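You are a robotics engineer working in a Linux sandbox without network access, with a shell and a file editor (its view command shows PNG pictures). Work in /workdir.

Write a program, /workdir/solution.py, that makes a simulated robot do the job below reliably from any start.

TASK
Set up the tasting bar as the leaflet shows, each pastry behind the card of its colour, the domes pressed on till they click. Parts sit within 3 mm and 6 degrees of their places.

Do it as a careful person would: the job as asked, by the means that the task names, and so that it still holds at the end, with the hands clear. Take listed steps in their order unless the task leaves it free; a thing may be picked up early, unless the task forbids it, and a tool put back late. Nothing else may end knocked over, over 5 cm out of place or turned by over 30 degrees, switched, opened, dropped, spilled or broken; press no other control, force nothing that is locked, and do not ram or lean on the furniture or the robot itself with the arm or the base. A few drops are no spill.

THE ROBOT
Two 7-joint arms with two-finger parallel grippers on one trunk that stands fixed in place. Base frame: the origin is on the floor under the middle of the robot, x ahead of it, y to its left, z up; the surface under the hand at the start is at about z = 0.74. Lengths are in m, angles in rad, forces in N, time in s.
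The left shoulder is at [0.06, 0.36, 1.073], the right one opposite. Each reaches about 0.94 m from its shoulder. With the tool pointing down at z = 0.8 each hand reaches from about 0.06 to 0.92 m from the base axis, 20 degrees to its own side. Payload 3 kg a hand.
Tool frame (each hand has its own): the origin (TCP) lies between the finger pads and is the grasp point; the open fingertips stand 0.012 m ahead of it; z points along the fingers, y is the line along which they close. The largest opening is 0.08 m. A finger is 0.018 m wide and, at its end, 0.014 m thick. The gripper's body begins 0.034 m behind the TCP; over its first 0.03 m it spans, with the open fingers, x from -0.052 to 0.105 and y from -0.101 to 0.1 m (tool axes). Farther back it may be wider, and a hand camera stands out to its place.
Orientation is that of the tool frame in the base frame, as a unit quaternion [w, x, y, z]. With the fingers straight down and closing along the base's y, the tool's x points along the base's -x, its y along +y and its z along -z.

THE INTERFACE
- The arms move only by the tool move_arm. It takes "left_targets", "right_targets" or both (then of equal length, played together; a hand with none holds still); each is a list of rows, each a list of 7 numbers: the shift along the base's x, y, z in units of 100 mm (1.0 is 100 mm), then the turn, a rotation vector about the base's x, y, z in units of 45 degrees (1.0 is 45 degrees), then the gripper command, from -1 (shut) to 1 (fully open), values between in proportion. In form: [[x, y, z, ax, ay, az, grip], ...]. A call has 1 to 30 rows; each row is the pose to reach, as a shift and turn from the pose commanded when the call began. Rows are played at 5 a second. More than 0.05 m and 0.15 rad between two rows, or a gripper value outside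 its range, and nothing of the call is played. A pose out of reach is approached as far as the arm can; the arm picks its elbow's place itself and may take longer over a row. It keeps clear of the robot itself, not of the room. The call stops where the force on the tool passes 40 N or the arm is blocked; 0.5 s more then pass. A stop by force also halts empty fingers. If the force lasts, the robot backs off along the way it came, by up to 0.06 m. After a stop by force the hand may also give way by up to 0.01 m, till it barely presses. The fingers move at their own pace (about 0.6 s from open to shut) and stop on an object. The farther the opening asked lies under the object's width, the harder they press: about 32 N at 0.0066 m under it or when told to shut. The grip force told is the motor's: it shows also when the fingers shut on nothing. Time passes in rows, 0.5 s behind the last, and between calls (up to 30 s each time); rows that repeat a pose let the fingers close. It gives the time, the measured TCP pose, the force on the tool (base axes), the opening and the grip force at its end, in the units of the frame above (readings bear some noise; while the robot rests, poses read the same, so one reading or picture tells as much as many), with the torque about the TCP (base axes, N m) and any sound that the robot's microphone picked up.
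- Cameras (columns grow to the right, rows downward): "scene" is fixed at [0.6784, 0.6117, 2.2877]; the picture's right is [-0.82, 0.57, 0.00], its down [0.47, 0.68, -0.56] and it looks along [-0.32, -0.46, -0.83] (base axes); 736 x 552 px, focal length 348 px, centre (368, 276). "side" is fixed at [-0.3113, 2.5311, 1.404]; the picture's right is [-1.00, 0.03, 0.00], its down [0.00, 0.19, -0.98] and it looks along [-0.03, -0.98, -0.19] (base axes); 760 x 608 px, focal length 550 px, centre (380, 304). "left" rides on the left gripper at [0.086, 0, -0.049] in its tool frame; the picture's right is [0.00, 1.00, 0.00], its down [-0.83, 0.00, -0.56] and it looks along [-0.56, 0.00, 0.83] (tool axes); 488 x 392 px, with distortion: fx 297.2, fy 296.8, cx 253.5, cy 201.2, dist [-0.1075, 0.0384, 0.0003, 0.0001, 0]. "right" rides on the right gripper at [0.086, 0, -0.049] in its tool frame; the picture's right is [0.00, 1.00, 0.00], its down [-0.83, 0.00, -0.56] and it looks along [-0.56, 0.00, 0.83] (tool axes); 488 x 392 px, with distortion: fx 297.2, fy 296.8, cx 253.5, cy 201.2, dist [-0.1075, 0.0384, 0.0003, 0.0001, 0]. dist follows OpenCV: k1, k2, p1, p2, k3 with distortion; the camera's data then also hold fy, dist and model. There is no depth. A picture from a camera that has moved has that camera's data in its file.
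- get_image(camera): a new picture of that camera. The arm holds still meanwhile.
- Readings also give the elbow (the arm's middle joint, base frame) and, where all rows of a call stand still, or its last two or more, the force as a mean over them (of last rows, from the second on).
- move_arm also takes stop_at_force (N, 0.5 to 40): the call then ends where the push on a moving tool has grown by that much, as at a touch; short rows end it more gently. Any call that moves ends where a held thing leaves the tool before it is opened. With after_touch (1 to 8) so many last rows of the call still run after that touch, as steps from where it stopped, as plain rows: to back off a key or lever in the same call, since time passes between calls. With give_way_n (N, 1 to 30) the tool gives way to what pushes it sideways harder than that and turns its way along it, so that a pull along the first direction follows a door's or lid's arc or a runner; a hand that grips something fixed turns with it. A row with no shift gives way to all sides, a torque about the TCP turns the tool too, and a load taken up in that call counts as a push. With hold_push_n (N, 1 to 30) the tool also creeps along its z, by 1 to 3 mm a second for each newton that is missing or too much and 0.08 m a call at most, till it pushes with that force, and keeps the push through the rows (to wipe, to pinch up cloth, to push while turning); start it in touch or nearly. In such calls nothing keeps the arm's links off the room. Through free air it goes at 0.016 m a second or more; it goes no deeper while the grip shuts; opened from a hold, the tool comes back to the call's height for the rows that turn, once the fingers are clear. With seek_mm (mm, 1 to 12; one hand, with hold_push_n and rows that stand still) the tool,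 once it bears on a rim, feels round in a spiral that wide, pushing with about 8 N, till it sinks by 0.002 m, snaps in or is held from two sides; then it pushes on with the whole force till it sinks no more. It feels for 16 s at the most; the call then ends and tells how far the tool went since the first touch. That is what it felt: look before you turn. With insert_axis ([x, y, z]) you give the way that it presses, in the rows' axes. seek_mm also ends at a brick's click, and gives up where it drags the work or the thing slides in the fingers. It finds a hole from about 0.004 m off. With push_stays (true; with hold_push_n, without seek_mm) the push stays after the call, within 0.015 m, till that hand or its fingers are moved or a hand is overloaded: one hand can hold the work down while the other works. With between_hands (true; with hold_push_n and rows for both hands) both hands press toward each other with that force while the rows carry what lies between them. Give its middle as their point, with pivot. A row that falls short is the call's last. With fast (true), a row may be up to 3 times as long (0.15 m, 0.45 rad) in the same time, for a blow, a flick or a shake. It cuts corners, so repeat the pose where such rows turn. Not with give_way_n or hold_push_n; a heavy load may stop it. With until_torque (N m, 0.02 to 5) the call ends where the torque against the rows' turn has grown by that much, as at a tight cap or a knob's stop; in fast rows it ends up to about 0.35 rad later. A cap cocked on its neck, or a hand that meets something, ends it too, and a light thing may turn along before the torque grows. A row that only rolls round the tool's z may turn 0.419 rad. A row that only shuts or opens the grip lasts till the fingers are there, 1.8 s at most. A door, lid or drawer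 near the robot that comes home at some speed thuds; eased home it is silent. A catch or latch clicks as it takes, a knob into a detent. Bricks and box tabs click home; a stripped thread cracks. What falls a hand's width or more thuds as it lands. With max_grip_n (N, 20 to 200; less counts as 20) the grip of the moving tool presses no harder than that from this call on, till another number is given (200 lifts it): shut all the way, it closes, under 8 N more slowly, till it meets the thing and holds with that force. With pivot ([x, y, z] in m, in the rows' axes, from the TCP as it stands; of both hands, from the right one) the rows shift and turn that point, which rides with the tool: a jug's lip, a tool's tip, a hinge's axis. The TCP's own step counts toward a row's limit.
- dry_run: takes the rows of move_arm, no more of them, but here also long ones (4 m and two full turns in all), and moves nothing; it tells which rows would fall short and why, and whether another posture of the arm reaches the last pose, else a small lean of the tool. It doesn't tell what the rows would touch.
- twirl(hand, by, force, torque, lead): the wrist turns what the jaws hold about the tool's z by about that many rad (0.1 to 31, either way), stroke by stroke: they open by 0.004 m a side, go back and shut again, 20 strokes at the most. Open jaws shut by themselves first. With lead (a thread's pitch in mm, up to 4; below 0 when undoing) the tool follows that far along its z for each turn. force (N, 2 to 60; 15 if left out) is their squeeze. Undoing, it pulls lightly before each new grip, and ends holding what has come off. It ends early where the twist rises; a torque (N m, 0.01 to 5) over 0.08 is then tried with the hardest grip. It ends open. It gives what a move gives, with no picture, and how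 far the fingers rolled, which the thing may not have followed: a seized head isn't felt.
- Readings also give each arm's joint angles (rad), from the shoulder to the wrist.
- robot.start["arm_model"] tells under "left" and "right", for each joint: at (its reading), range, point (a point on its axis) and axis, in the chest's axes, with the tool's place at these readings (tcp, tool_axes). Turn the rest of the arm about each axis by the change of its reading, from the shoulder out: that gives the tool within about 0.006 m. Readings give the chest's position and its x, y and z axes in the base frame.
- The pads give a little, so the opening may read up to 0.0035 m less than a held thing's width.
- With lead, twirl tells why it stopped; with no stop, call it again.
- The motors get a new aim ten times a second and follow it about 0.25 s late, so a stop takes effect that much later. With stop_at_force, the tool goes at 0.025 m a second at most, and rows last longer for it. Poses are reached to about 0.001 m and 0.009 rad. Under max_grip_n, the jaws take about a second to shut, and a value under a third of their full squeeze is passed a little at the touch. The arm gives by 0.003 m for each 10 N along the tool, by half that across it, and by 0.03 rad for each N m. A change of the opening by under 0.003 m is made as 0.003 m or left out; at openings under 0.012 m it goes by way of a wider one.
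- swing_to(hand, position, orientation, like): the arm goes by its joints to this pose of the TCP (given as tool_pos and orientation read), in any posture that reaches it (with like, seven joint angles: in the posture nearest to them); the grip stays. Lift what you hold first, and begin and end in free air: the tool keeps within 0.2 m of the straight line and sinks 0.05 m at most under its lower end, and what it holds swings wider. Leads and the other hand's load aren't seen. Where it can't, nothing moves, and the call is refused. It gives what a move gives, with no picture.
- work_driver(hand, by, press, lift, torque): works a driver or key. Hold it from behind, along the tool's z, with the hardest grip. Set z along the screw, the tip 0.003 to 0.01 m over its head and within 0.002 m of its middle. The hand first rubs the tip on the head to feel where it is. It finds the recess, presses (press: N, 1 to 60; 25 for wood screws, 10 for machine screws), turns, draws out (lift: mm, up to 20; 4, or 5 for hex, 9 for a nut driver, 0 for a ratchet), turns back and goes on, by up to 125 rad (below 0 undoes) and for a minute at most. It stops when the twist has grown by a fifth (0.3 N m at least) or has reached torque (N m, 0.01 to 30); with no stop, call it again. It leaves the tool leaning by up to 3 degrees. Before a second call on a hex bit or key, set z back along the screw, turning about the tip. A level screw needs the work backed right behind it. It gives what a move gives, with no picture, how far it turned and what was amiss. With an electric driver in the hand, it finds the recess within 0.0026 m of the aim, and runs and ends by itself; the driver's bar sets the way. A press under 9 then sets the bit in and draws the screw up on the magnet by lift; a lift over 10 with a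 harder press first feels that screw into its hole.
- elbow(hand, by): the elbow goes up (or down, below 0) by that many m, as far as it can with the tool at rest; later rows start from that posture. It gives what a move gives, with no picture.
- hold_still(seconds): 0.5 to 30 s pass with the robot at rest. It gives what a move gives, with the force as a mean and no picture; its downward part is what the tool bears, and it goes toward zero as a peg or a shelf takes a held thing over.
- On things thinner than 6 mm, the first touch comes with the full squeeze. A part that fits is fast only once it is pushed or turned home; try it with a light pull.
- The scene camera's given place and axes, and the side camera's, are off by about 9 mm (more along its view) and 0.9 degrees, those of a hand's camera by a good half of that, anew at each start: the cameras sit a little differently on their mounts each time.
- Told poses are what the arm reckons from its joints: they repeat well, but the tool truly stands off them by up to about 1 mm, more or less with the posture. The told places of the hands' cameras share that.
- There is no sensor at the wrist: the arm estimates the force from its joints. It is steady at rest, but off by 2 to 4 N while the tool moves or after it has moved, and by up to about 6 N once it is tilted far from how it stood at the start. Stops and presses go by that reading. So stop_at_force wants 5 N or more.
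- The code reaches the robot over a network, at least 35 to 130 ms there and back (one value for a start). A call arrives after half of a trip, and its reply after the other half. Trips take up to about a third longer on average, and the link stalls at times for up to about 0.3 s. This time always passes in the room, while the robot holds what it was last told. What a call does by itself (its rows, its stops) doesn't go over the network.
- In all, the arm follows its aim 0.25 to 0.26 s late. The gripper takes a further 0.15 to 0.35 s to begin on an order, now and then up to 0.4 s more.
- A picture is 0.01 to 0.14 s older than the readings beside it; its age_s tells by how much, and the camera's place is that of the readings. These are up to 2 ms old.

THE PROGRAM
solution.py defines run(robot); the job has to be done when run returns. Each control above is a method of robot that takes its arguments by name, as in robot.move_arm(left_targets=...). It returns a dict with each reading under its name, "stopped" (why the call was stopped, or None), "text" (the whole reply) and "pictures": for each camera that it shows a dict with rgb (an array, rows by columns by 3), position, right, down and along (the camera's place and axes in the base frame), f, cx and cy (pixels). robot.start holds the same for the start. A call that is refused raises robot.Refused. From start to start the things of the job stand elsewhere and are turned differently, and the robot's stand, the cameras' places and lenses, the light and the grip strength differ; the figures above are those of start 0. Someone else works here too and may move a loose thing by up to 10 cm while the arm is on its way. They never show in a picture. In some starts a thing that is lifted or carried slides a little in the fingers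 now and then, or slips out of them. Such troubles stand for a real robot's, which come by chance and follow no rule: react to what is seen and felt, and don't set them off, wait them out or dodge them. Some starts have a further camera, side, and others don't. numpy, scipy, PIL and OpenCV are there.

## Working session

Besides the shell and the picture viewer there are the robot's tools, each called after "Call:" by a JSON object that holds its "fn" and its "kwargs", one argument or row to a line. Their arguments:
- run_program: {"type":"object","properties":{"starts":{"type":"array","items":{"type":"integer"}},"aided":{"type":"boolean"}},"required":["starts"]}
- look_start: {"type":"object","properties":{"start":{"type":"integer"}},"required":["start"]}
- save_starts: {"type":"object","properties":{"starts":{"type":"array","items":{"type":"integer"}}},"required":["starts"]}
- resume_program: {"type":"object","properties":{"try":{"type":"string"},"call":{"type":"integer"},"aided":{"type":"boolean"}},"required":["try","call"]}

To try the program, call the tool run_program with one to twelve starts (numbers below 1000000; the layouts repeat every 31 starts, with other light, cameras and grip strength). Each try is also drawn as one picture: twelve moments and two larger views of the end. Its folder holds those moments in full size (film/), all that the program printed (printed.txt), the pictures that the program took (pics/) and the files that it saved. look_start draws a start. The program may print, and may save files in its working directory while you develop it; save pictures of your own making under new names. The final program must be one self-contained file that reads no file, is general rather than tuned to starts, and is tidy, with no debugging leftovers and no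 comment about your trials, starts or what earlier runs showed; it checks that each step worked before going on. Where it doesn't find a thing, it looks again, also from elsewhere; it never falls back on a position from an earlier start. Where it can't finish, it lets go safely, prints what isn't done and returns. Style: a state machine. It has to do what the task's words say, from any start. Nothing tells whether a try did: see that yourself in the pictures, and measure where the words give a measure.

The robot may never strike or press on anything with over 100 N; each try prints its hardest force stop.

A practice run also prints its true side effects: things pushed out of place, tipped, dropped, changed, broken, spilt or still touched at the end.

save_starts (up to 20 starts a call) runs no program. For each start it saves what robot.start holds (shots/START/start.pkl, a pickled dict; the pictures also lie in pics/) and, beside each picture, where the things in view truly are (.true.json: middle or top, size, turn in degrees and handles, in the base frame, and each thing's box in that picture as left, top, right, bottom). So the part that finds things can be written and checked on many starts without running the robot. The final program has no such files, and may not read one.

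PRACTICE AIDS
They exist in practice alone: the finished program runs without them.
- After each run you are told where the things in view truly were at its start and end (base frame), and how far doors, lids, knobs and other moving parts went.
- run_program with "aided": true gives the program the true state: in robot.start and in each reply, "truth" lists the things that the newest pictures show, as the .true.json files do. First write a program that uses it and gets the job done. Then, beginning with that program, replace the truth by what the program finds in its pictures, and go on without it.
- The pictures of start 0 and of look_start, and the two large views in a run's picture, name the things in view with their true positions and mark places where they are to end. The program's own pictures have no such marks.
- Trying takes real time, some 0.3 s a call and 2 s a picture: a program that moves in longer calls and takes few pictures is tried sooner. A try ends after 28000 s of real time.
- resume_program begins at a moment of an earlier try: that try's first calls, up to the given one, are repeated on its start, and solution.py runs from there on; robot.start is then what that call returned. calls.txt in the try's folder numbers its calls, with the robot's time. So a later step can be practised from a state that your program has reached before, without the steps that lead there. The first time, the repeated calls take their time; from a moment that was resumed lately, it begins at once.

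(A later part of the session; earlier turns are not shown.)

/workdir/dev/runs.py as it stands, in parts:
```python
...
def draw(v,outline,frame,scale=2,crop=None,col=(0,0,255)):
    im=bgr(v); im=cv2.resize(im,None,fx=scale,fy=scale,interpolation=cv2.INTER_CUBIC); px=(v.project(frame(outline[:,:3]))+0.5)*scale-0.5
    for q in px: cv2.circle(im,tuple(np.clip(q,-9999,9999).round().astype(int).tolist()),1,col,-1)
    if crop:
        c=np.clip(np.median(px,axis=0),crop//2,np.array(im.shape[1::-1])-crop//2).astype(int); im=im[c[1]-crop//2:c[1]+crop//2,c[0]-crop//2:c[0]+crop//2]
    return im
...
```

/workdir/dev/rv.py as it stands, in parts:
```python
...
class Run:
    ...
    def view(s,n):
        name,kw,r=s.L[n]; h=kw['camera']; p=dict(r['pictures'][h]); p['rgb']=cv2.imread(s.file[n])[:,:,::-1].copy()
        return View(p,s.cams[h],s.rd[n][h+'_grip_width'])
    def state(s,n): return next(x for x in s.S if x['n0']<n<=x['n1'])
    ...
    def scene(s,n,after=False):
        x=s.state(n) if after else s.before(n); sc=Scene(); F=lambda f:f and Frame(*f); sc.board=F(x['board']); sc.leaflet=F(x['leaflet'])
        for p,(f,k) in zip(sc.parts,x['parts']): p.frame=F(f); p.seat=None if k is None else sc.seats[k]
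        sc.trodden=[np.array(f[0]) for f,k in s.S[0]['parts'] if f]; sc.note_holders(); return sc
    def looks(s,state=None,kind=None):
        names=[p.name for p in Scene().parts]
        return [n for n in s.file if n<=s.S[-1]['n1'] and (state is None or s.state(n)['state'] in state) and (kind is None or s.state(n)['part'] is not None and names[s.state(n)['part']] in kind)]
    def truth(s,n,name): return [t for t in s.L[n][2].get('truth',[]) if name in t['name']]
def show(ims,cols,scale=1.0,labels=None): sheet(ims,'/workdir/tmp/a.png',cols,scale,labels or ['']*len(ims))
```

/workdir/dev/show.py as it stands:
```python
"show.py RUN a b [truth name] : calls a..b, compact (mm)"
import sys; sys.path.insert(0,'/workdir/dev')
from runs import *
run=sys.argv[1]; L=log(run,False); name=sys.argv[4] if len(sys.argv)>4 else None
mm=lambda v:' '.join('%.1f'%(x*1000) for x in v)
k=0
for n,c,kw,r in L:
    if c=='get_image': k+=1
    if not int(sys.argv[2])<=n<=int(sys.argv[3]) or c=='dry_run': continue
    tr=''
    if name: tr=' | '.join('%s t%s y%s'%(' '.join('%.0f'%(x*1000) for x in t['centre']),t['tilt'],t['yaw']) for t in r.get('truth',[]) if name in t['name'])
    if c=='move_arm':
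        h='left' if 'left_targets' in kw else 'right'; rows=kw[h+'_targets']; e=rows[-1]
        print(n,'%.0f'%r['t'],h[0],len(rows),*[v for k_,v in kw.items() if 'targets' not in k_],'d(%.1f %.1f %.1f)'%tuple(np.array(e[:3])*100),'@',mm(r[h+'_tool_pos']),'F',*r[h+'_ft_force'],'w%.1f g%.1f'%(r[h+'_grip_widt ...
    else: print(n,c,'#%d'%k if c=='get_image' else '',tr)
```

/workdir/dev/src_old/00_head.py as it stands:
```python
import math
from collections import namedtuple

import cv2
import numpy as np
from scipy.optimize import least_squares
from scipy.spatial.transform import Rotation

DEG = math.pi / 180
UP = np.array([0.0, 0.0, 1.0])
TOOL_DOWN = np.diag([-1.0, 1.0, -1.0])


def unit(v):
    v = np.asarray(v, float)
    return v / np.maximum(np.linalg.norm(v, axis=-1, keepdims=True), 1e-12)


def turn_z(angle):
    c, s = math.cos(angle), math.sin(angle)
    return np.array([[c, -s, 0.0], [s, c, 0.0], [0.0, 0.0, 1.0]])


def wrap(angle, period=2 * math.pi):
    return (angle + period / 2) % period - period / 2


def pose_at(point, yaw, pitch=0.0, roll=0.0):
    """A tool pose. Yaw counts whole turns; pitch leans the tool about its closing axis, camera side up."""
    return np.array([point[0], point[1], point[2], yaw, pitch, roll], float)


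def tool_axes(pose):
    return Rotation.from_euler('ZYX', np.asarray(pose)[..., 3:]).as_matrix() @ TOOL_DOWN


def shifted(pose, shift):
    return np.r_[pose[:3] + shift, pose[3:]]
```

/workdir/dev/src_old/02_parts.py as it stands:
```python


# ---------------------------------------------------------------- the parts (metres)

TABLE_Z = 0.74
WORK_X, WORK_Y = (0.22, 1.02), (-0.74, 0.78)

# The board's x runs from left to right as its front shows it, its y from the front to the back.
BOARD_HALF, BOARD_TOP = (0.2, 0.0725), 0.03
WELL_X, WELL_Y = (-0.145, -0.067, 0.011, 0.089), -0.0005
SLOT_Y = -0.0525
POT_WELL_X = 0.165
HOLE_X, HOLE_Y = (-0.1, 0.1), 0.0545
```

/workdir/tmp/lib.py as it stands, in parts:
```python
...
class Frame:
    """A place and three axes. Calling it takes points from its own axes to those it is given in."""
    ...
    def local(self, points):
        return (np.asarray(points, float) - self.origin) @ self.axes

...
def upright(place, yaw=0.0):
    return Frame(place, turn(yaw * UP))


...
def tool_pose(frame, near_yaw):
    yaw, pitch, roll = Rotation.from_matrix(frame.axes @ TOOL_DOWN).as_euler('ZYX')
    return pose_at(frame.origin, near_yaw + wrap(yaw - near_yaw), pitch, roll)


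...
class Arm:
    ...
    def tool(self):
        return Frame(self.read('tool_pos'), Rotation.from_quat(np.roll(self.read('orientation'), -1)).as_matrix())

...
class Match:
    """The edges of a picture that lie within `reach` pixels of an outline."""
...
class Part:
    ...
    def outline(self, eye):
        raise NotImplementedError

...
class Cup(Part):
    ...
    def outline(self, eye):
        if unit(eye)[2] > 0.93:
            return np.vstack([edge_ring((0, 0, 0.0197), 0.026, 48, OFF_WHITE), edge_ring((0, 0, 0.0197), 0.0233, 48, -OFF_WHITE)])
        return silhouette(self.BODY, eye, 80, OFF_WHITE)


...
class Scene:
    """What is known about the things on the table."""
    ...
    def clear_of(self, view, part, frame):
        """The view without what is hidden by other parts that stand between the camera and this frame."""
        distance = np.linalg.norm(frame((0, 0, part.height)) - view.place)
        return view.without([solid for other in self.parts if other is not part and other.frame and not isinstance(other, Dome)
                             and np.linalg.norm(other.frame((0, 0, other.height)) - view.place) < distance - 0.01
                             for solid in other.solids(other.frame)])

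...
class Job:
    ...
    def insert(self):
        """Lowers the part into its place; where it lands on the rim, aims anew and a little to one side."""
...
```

View /workdir/tmp/a.png

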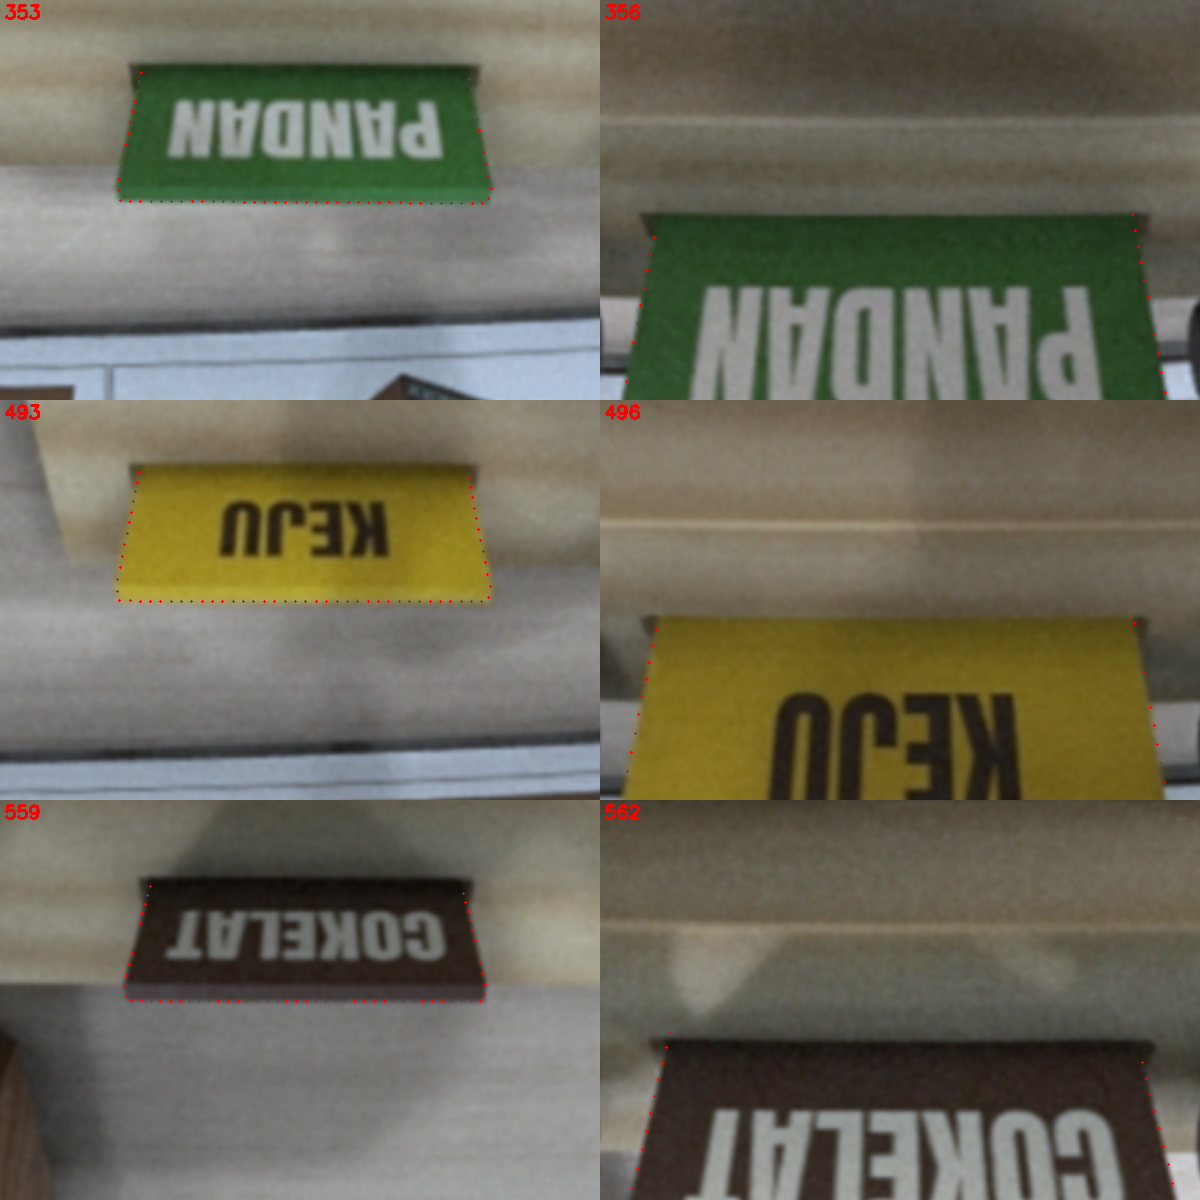

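```bash
cd /workdir && cat > tmp/c3.py <<'E'
import sys; sys.path.insert(0,'/workdir/dev')
from rv import *
ims=[]; lab=[]
R=Run('022_start6')
for n in (356,562,360,566):
    v=R.view(n); x=R.state(n); sc=R.scene(n); part=sc.parts[x['part']]
    f=part.frame if n in(356,562) else v.tool@Frame(*x['held'])
    vv=sc.clear_of(v,part,f); o=(part.sunk_outline if n in(356,562) else part.outline)(f.local(v.place))
    im=draw(v,o,f,2); m=Match(vv,o,f,4)
    im[cv2.resize(vv.clear,None,fx=2,fy=2,interpolation=0)==0]//=2
    for q in (m.found+.5)*2-.5: cv2.circle(im,tuple(q.round().astype(int).tolist()),1,(0,255,255),-1)
    ims.append(im[380:784,200:830]); lab.append(str(n))
show(ims,2,1.2,lab)
E
python3 tmp/c3.py
```

```text
(no output)
```

View /workdir/tmp/a.png

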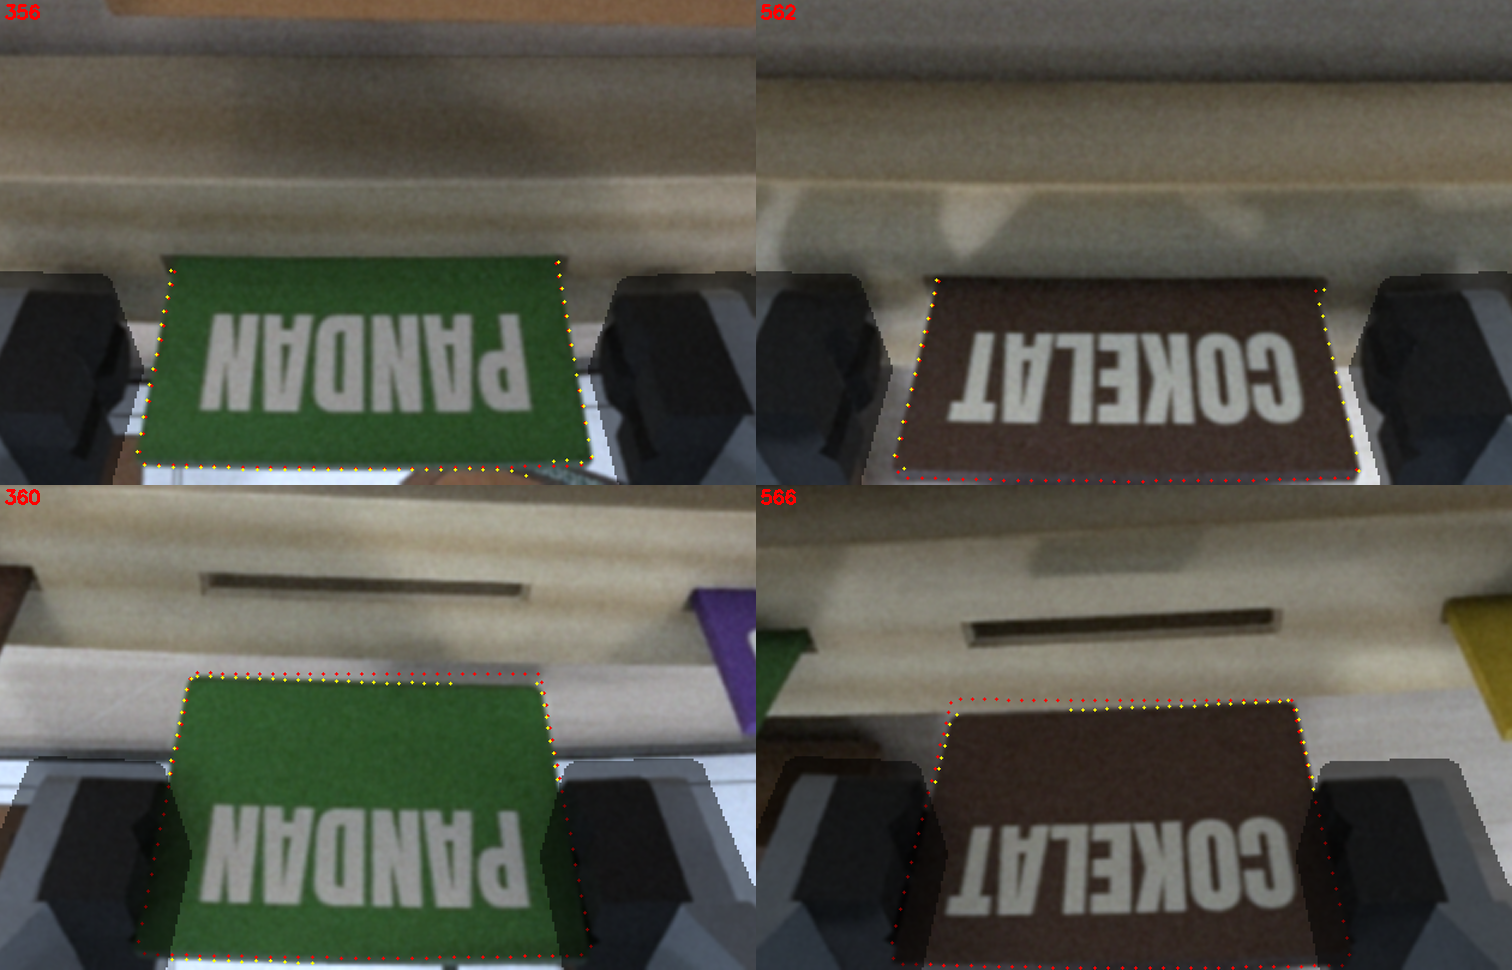

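```bash
cd /workdir && python3 dev/show.py 022_start0 141 149 "green bak" | cut -c1-170; echo; python3 dev/show.py 022_start6 497 504 "yellow flav"| cut -c1-170; echo;  python3 dev/show.py 022_start1 179 185 | cut -c1-170; python3 dev/show.py 022_start1 249 252 | cut -c1-170; echo; python3 dev/show.py 022_start1 778 782| cut -c1-170; echo; python3 dev/show.py 022_start1 3392 3398 "yellow flav"| cut -c1-170; echo; python3 dev/show.py 022_start1 3860 3866 rod| cut -c1-220; python3 - <<'E'
import sys; sys.path.insert(0,'/workdir/dev')
from rv import *
R=Run('022_start0'); print([(t['name'][:6],t['tilt']) for t in R.truth(max(n for n in R.file if len(R.truth(n,'flav'))==4),'')])
R=Run('022_start1')
for n in (66,70): print(n,[t['centre'] for t in R.truth(min(k for k in R.file if k>=n),'cup')])
print([t['centre'] for t in R.truth(0,'cup')])
E
```

```text
141 197 l 13 5.0 d(-0.5 0.5 -51.5) @ 820.0 290.4 770.5 F -0.7 -1.3 -1.8 w55.8 g0.0   820 290 756 t0 y91.0
142 get_image #38 820 290 756 t0 y91.0
143 198 l 2 d(0.5 -0.2 0.9) @ 820.2 290.3 772.5 F -0.7 -0.4 -2.6 w55.8 g0.1   820 290 756 t0 y91.0
144 200 l 3 20.0 d(0.0 0.0 0.0) @ 820.2 290.3 772.4 F -0.7 -0.4 -2.5 w41.0 g0.1   820 290 756 t0 y91.0
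145 202 l 4 d(-0.0 -0.0 -4.0) @ 820.7 290.0 768.4 F -1.4 -2.1 -1.4 w37.1 g1.0   821 290 756 t0 y90.0
146 204 l 6 d(0.0 0.0 30.0) @ 820.4 290.0 798.0 F 0.8 -0.9 -1.2 w36.7 g0.1   820 291 756 t0 y90.0
147 get_image #39 820 291 756 t0 y90.0
148 205 l 3 d(0.0 0.0 0.0) @ 820.3 290.0 797.9 F 0.7 -0.9 -1.2 w33.9 g0.1   820 291 756 t0 y90.0
149 207 l 6 d(0.0 0.0 66.5) @ 820.3 290.3 865.5 F -0.5 -0.4 -0.9 w33.9 g0.1   820 291 756 t0 y90.0

497 647 r 2 d(-0.9 -0.3 -0.5) @ 745.3 -387.6 779.0 F -0.7 -1.8 0.3 w65.0 g0.0   746 -387 768 t0 y-90.0
498 649 r 3 20.0 d(0.0 0.0 0.0) @ 745.3 -387.5 779.0 F -0.7 -1.6 0.0 w50.0 g18.3   746 -388 768 t0 y-90.0
499 651 r 6 d(0.0 0.0 30.0) @ 745.6 -387.4 808.9 F 0.3 -0.4 -0.3 w50.0 g18.1   746 -388 798 t0 y-90.0
500 get_image #120 746 -388 798 t0 y-90.0
502 653 r 19 d(-169.2 413.5 38.3) @ 724.8 -336.2 863.4 F 0.0 1.8 -2.2 w45.4 g0.1 row 6 (right): held thing left tool; comma  745 -387 768 t4 y-90.0
503 get_image #121 745 -387 768 t4 y-90.0
504 654 r 3 d(0.0 0.0 12.6) @ 724.9 -335.9 875.9 F -0.6 0.0 -0.8 w10.3 g0.0   745 -387 768 t4 y-90.0

179 259 l 3 20.0 d(0.0 0.0 0.0) @ 613.1 544.0 763.5 F -3.6 -0.3 1.6 w50.9 g16.9   
180 261 l 6 d(0.0 0.0 30.0) @ 613.0 544.1 793.3 F -1.2 -0.5 2.1 w50.9 g16.7   
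181 get_image #49 
183 264 l 22 d(7.5 -582.3 52.2) @ 615.0 352.9 845.9 F -1.6 -1.3 0.4 w47.2 g0.1 row 10 (left): held thing left tool; comma  
184 get_image #50 
185 265 l 3 d(0.0 0.0 14.1) @ 615.1 352.8 860.2 F -1.2 -1.5 1.4 w20.0 g0.0   
249 get_image #68 
251 359 l 18 d(2.9 -448.9 52.0) @ 619.0 182.0 845.9 F -1.7 -0.2 1.5 w46.6 g0.2 row 11 (left): held thing left tool; comma  
252 get_image #69 

778 get_image #199 
779 1087 r 2 d(-0.4 -0.1 -3.0) @ 470.2 -152.4 839.0 F 0.5 -0.4 -0.1 w14.6 g42.9   
780 1090 r 14 6.0 d(0.5 0.6 -52.5) @ 470.8 -150.5 791.0 F -0.3 -1.1 4.6 w0.0 g31.0 row 14 (right): held thing left tool; comm  
781 1091 r 2 6.0 d(-0.1 -1.3 -4.5) @ 471.3 -151.4 791.4 F -1.4 -2.6 6.5 w0.0 g30.7 row 2 (right): force on tool changed by as  
782 get_image #200 

3393 get_image #892 795 -295 798 t0 y-87.0
3395 get_image #893 795 -294 798 t0 y-87.0
3397 4253 r 3 d(0.0 0.0 30.2) @ 797.3 -294.2 840.1 F 0.4 -0.8 -0.6 w46.1 g0.0 row 3 (right): held thing left tool; comma  795 -294 768 t1 y-87.0
3398 get_image #894 795 -294 768 t1 y-87.0

3860 get_image #1021 599 439 805 t0 y82.0 | 675 150 819 t0 y83.0
3861 4872 l 2 d(0.9 -0.4 0.1) @ 597.3 439.2 860.6 F -3.2 -1.6 2.5 w40.0 g0.1   599 439 805 t0 y82.0 | 675 150 819 t0 y83.0
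3862 4874 l 3 200.0 d(0.0 0.0 0.0) @ 597.3 439.5 860.5 F -3.3 -1.5 2.5 w14.6 g43.4   599 439 805 t0 y82.0 | 675 150 819 t0 y83.0
3863 4875 l 6 d(0.0 0.0 30.0) @ 597.1 439.3 891.2 F -2.7 -1.8 1.0 w0.0 g33.2 row 6 (left): held thing left tool; comman  596 438 806 t3 y75.0 | 675 150 819 t0 y83.0
3864 get_image #1022 597 438 806 t2 y75.0 | 675 150 819 t0 y83.0
3865 4877 l 6 d(0.0 0.0 79.8) @ 597.2 439.2 970.5 F -2.3 -1.5 0.3 w0.0 g33.2   600 439 806 t0 y75.0 | 675 150 819 t0 y83.0
[('tastin', 0), ('sample', 0), ('green ', 0), ('green ', 4), ('sample', 0), ('yellow', 0), ('yellow', 4), ('sample', 0), ('purple', 0), ('purple', 5), ('sample', 0), ('brown ', 0), ('brown ', 0), ('sign r', 0), ('sign r', 1), ('tastin', 0)]
66 [[0.621, 0.117, 0.772], [0.622, 0.479, 0.75], [0.465, 0.433, 0.75], [0.473, 0.3, 0.75]]
70 [[0.621, 0.117, 0.772], [0.613, 0.544, 0.75], [0.465, 0.433, 0.75], [0.473, 0.3, 0.75]]
[[0.475, 0.196, 0.75], [0.622, 0.479, 0.75], [0.465, 0.433, 0.75], [0.473, 0.3, 0.75]]
```

```bash
cd /workdir && cat > tmp/c4.py <<'E'
import sys; sys.path.insert(0,'/workdir/dev')
from rv import *
ims=[]; lab=[]
for run in ('022_start0','022_start6'):
  R=Run(run)
  for n in [n for i,n in enumerate(R.looks(('approach','grasp','aim','check'),('toothpick pot',))) if i in(0,1,4,5)]:
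    v=R.view(n); x=R.state(n); sc=R.scene(n); part=sc.parts[x['part']]
    f=Frame(*x['parts'][x['part']][0]) if x['state']=='approach' else part.frame if x['state']=='grasp' else v.tool@Frame(*x['held']) if x['state']=='aim' else sc.board@sc.seats[x['seat']].frame
    im=draw(v,part.outline(f.local(v.place)),f,2,400); ims.append(im); lab.append(str(n))
show(ims,4,1.0,lab)
R=Run('022_start6'); sc=R.scene(643); x=[x for x in R.S if x['state']=='carry' and x['n0']==642][0]; part=sc.parts[x['part']]; held=Frame(*x['held'])
print(held.origin,np.round(held.axes,2))
E
python3 tmp/c4.py
```

```text
[-0.00107802  0.00036336  0.02580896] [[-0.  1.  0.]
 [ 1. -0.  0.]
 [-0.  0. -1.]]
```

View /workdir/tmp/a.png

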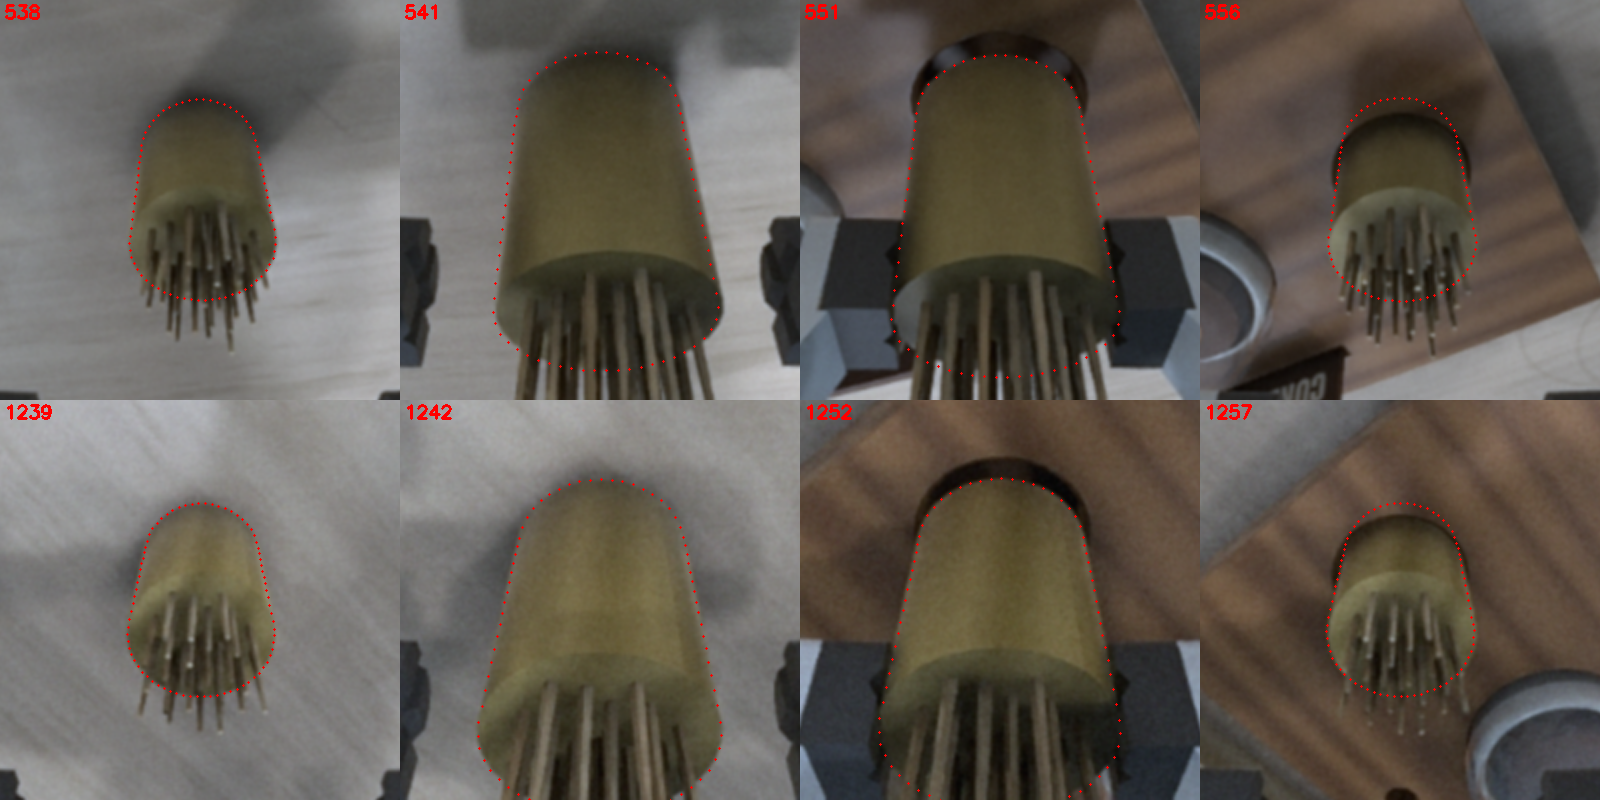

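```bash
cd /workdir && cat > dev/slides.py <<'E'
"slides.py RUN.. : true shifts of held parts (horizontal x, closing y, vertical z in mm; tilt, yaw) against the moment of closing"
import sys; sys.path.insert(0,'/workdir/dev')
from rv import *
TN={'cup':'cup','pastry':'bak','card':'flav','rod':'rod','sign':'tasting sign'}
for run in sys.argv[1:]:
    R=Run(run); P=Scene().parts; carries=0
    for i,x in enumerate(R.S):
        if x['state']!='grasp' or not x['held'] or P[x['part']].name not in TN: continue
        part=P[x['part']]; end=next((y['n0'] for y in R.S[i+1:] if y['state'] in('release','survey')),x['n1']); base=None; last=np.zeros(3); o=[]; carries+=1; stt=None
        for n in range(x['n1']-2,end+1):
            name,kw,r=R.L[n]
            if name!='move_arm': continue
            h='left' if 'left_targets' in kw else 'right'; tool=Frame(r[h+'_tool_pos'],Rotation.from_quat(np.roll(r[h+'_orientation'],-1)).as_matrix())
            T=[t for t in r.get('truth',[]) if TN[part.name] in t['name'] and (part.flavour or '') in t['name']]
            if not T: continue
            t=min(T,key=lambda t:np.linalg.norm(t['centre']-tool.origin)); ab=upright(tool.origin,tool_pose(tool,0)[3]); p=ab.local(t['centre'])*1e3
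            if base is None: base=p
            if np.linalg.norm(p-base-last)>2.2:
                last=p-base; o.append('%d:%s(%.0f,%.0f,%.0f t%s)'%(n,R.state(n)['state'][:3],*last,t['tilt']))
                if np.linalg.norm(last)>25: break
        if o: print(run,part,*o[:4])
    print(run,'carries',carries)
E
python3 dev/slides.py 022_start0 022_start6 022_start1
```

```text
022_start0 carries 15
022_start6 yellow card 502:car(20,-50,-84 t4)
022_start6 carries 18
022_start1 cup 183:car(32,49,-82 t0)
022_start1 cup 251:car(-7,11,-60 t0)
022_start1 rod 384:gra(0,-0,-7 t0)
022_start1 rod 663:aim(0,-1,-2 t0)
022_start1 brown card 2093:ins(-2,1,1 t1)
022_start1 yellow card 3397:car(0,-0,-60 t1)
022_start1 carries 27
```

```bash
cd /workdir && wc -l dev/src/*
```

```text
  100 dev/src/00_head.py
   33 dev/src/02_parts.py
  140 dev/src/05_arm.py
  124 dev/src/10_view.py
  163 dev/src/15_edges.py
  112 dev/src/20_board.py
   43 dev/src/22_leaflet.py
  243 dev/src/25_looks.py
  216 dev/src/30_scene.py
  113 dev/src/35_reach.py
  112 dev/src/40_plan.py
  369 dev/src/50_job.py
 1768 total
```

```bash
cd /workdir && cat dev/src/00_head.py dev/src/02_parts.py dev/src/05_arm.py
```

```text
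"""Sets up the tasting bar: cups, pastries, domes, cards, toothpick pot, rods and sign, in the leaflet's order.

The hand cameras are calibrated on the finger pads and the board. Parts are spotted by colour and measured by
fitting their outlines; a planner picks the hand, the grip and a clear path; a state machine does and checks each step.
"""
import copy
import itertools
import math
from collections import Counter, namedtuple
from enum import Enum, auto

import cv2
import numpy as np
from scipy.optimize import least_squares
from scipy.spatial.transform import Rotation

DEG = math.pi / 180
UP = np.array([0.0, 0.0, 1.0])
TOOL_DOWN = np.diag([-1.0, 1.0, -1.0])


# ---------------------------------------------------------------- geometry (metres, radians)

def unit(v):
    v = np.asarray(v, float)
    return v / np.maximum(np.linalg.norm(v, axis=-1, keepdims=True), 1e-12)


def wrap(angle, period=2 * math.pi):
    return (angle + period / 2) % period - period / 2


def turn(rotation_vector):
    return cv2.Rodrigues(np.array(rotation_vector, float))[0]


def corners(x, y, z):
    return np.array(list(itertools.product(x, y, z)), float)


class Frame:
    """A place and three axes. Calling it takes points from its own axes to those it is given in."""

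    def __init__(self, origin, axes=np.eye(3)):
        self.origin, self.axes = np.array(origin, float), axes

    def __call__(self, points):
        return np.asarray(points, float) @ self.axes.T + self.origin

    def __matmul__(self, other):
        return Frame(self(other.origin), self.axes @ other.axes)

    def local(self, points):
        return (np.asarray(points, float) - self.origin) @ self.axes

    def inverse(self):
        return Frame(-self.origin @ self.axes, self.axes.T)

    def moved(self, change):
        """This frame after a shift and a turn (six numbers) in its own axes."""
        return self @ Frame(change[:3], turn(change[3:]))

    @property
    def yaw(self):
        return math.atan2(self.axes[1, 0], self.axes[0, 0])

    @property
    def tilt(self):
        return math.acos(np.clip(self.axes[2, 2], -1, 1))


def upright(place, yaw=0.0):
    return Frame(place, turn(yaw * UP))


def apart(a, b):
    """The distance of two places as seen from above."""
    return math.hypot(a[0] - b[0], a[1] - b[1])


def pose_at(point, yaw, pitch=0.0, roll=0.0):
    """A tool pose. Yaw counts whole turns; pitch leans the tool about its closing axis, camera side up."""
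    return np.array([point[0], point[1], point[2], yaw, pitch, roll], float)


def tool_axes(poses):
    return Rotation.from_euler('ZYX', np.asarray(poses)[..., 3:]).as_matrix() @ TOOL_DOWN


def tool_frame(pose):
    return Frame(pose[:3], tool_axes(pose))


def tool_pose(frame, near_yaw):
    yaw, pitch, roll = Rotation.from_matrix(frame.axes @ TOOL_DOWN).as_euler('ZYX')
    return pose_at(frame.origin, near_yaw + wrap(yaw - near_yaw), pitch, roll)


def raised(poses, by):
    return poses + np.array([0, 0, by, 0, 0, 0])


# ---------------------------------------------------------------- the table and the board

TABLE_Z = 0.74
WORK_X, WORK_Y = (0.22, 1.02), (-0.74, 0.78)

# The board's x runs from left to right as its front shows it, its y from the front to the back.
BOARD_HALF, BOARD_TOP = (0.2, 0.0725), 0.03
WELL_X, WELL_Y = (-0.145, -0.067, 0.011, 0.089), -0.0005
SLOT_Y = -0.0525
POT_WELL_X = 0.165
HOLE_X, HOLE_Y = (-0.1, 0.1), 0.0545
FLAVOURS = ('green', 'yellow', 'purple', 'brown')       # from left to right, as the leaflet shows them


class Solid:
    """An upright box with rounded corners in its frame; without half widths it is a cylinder."""

    def __init__(self, frame, half, radius, low, high):
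        self.frame, self.half, self.radius, self.low, self.high = frame, half, radius, low, high
        angle = np.arange(12) * math.pi / 6
        ring = radius * np.c_[np.cos(angle), np.sin(angle), 0 * angle]
        box = corners({-half[0], half[0]}, {-half[1], half[1]}, (low, high))
        self.hull = frame((box[:, None] + ring).reshape(-1, 3))
        self.bounds = self.hull.min(axis=0), self.hull.max(axis=0)

    def distance(self, points):
        p = self.frame.local(points)
        x, y = np.abs(p[..., 0]) - self.half[0], np.abs(p[..., 1]) - self.half[1]
        side = np.hypot(np.maximum(x, 0), np.maximum(y, 0)) + np.minimum(np.maximum(x, y), 0) - self.radius
        end = np.maximum(self.low - p[..., 2], p[..., 2] - self.high)
        return np.hypot(np.maximum(side, 0), np.maximum(end, 0)) + np.minimum(np.maximum(side, end), 0)


# ---------------------------------------------------------------- the arms

ROWS_A_SECOND, MOST_ROWS = 5, 30
FULL_OPENING = 0.08


class Link:
    """The connection to the robot; keeps the newest readings and the sounds heard."""

    def __init__(self, robot):
        self.robot, self.readings, self.sounds = robot, robot.start, []

    def call(self, control, **arguments):
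        reply = getattr(self.robot, control)(**arguments)
        if 'left_tool_pos' in reply:
            self.readings = reply
        if reply.get('heard'):
            self.sounds.append(str(reply['heard']))
        return reply


class Arm:
    """One arm with its gripper and its hand camera."""

    def __init__(self, link, name):
        self.link, self.name = link, name
        self.side = 1.0 if name == 'left' else -1.0
        start = link.robot.start
        model = start['arm_model'][name]
        self.shoulder = np.array(start['chest position']) + model['point'][0]
        self.yaw_range = model['range'][6]
        self.yaw, self.asked_opening, self.camera = 0.0, FULL_OPENING, None
        self.park = pose_at((0.42, 0.48 * self.side, 1.12), 0.0, 15 * DEG)

    def read(self, what):
        return np.array(self.link.readings[f'{self.name}_{what}'], float)

    @property
    def tool(self):
        return Frame(self.read('tool_pos'), Rotation.from_quat(np.roll(self.read('orientation'), -1)).as_matrix())

    @property
    def pose(self):
        return tool_pose(self.tool, self.yaw)

    @property
    def opening(self):
        return float(self.read('grip_width'))

    @property
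    def push(self):
        """The upward force on the tool."""
        return float(self.read('ft_force')[2])

    @property
    def squeeze(self):
        return float(self.read('grasp_force'))

    def rows(self, shifts, turns, openings=None):
        openings = np.full(len(shifts), self.asked_opening) if openings is None else np.array(openings)
        grips = np.clip(2 * openings / FULL_OPENING - 1, -1, 1)
        return {f'{self.name}_targets': np.c_[shifts * 10, turns / (45 * DEG), grips].tolist()}

    def rows_to(self, poses):
        tool = self.tool
        return self.rows(poses[:, :3] - tool.origin, Rotation.from_matrix(tool_axes(poses) @ tool.axes.T).as_rotvec())

    def play(self, poses, **options):
        """Plays these poses, one a row. Returns whether the arm got through them all."""
        for part in np.array_split(np.array(poses), math.ceil(len(poses) / MOST_ROWS)):
            reply = self.link.call('move_arm', **self.rows_to(part), **options)
            self.yaw = min(part[:, 3], key=lambda yaw: abs(wrap(yaw - self.pose[3])))
            if reply['stopped'] or 'out of reach' in reply['text']:
                return False
        return True

    def move(self, *waypoints, speed=0.18):
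        """Goes through the waypoints in straight lines and comes to rest. Returns whether it got there."""
        poses = spaced([self.pose, *waypoints], speed / ROWS_A_SECOND, 0.125)
        return self.play(poses + [poses[-1]])

    def rise(self, by, speed=0.1):
        return self.move(raised(self.pose, by), speed=speed)

    def lower(self, goal, force, step=0.004):
        """Goes down the goal's upright line until it is there or touches something; returns the height left.

        The force is estimated and may jump in free air, so a touch counts when it repeats at the same height.
        """
        last_stop = math.inf
        while True:
            height = self.pose[2] - goal[2]
            heights = np.linspace(height, 0, max(1, math.ceil(height / step)) + 1)[1:]
            arrived = self.play([raised(goal, z) for z in heights], stop_at_force=force)
            height = self.pose[2] - goal[2]
            if arrived or height < 0.0012 or height > last_stop - 0.001:
                return height
            last_stop = height

    def nudge(self, shift, **options):
        """Shifts the commanded pose, also while the tool presses on something."""
        shifts = np.outer([0.5, 1, 1], shift)
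        return self.link.call('move_arm', **self.rows(shifts, 0 * shifts), **options)

    def set_opening(self, opening, **options):
        self.asked_opening = opening
        self.nudge(np.zeros(3), **options)

    def cradle(self, openings, sink):
        """Takes the fingers through these openings, one a row, while the tool sinks a little."""
        shifts = np.outer(np.minimum(np.arange(1, len(openings) + 1) / 2, 1), -sink * UP)
        self.asked_opening = openings[-1]
        self.link.call('move_arm', **self.rows(shifts, 0 * shifts, openings))

    def can_follow(self, waypoints):
        """Asks the robot whether the arm can go through these waypoints from where it is."""
        poses = [a + (b - a) * t for a, b in itertools.pairwise([self.pose, *waypoints])
                 for t in np.linspace(0, 1, math.ceil(abs(b[3] - a[3]) / (100 * DEG) + 1e-9) + 1)[1:]]
        try:
            return 'fall short' not in self.link.call('dry_run', **self.rows_to(np.array(poses)))['text']
        except self.link.robot.Refused:
            return False

    def look(self):
        picture = self.link.call('get_image', camera=self.name)['pictures'][self.name]
        self.camera = self.camera or Camera(picture, self.tool)
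        return View(picture, self.camera, self.opening)


def spaced(waypoints, shift_step, turn_step):
    """Poses along the waypoints, at most one step apart, with a soft start and stop on each leg."""
    poses = []
    for a, b in itertools.pairwise(waypoints):
        steps = max(np.linalg.norm(b[:3] - a[:3]) / shift_step, np.linalg.norm(b[3:] - a[3:]) / turn_step)
        weights = np.ones(1) if steps < 0.5 else np.r_[0.5, np.ones(math.ceil(steps - 1 + 1e-9)), 0.5]
        if steps > 0.01 or not poses:
            poses += [a + (b - a) * t for t in np.cumsum(weights) / weights.sum()]
    return poses
```

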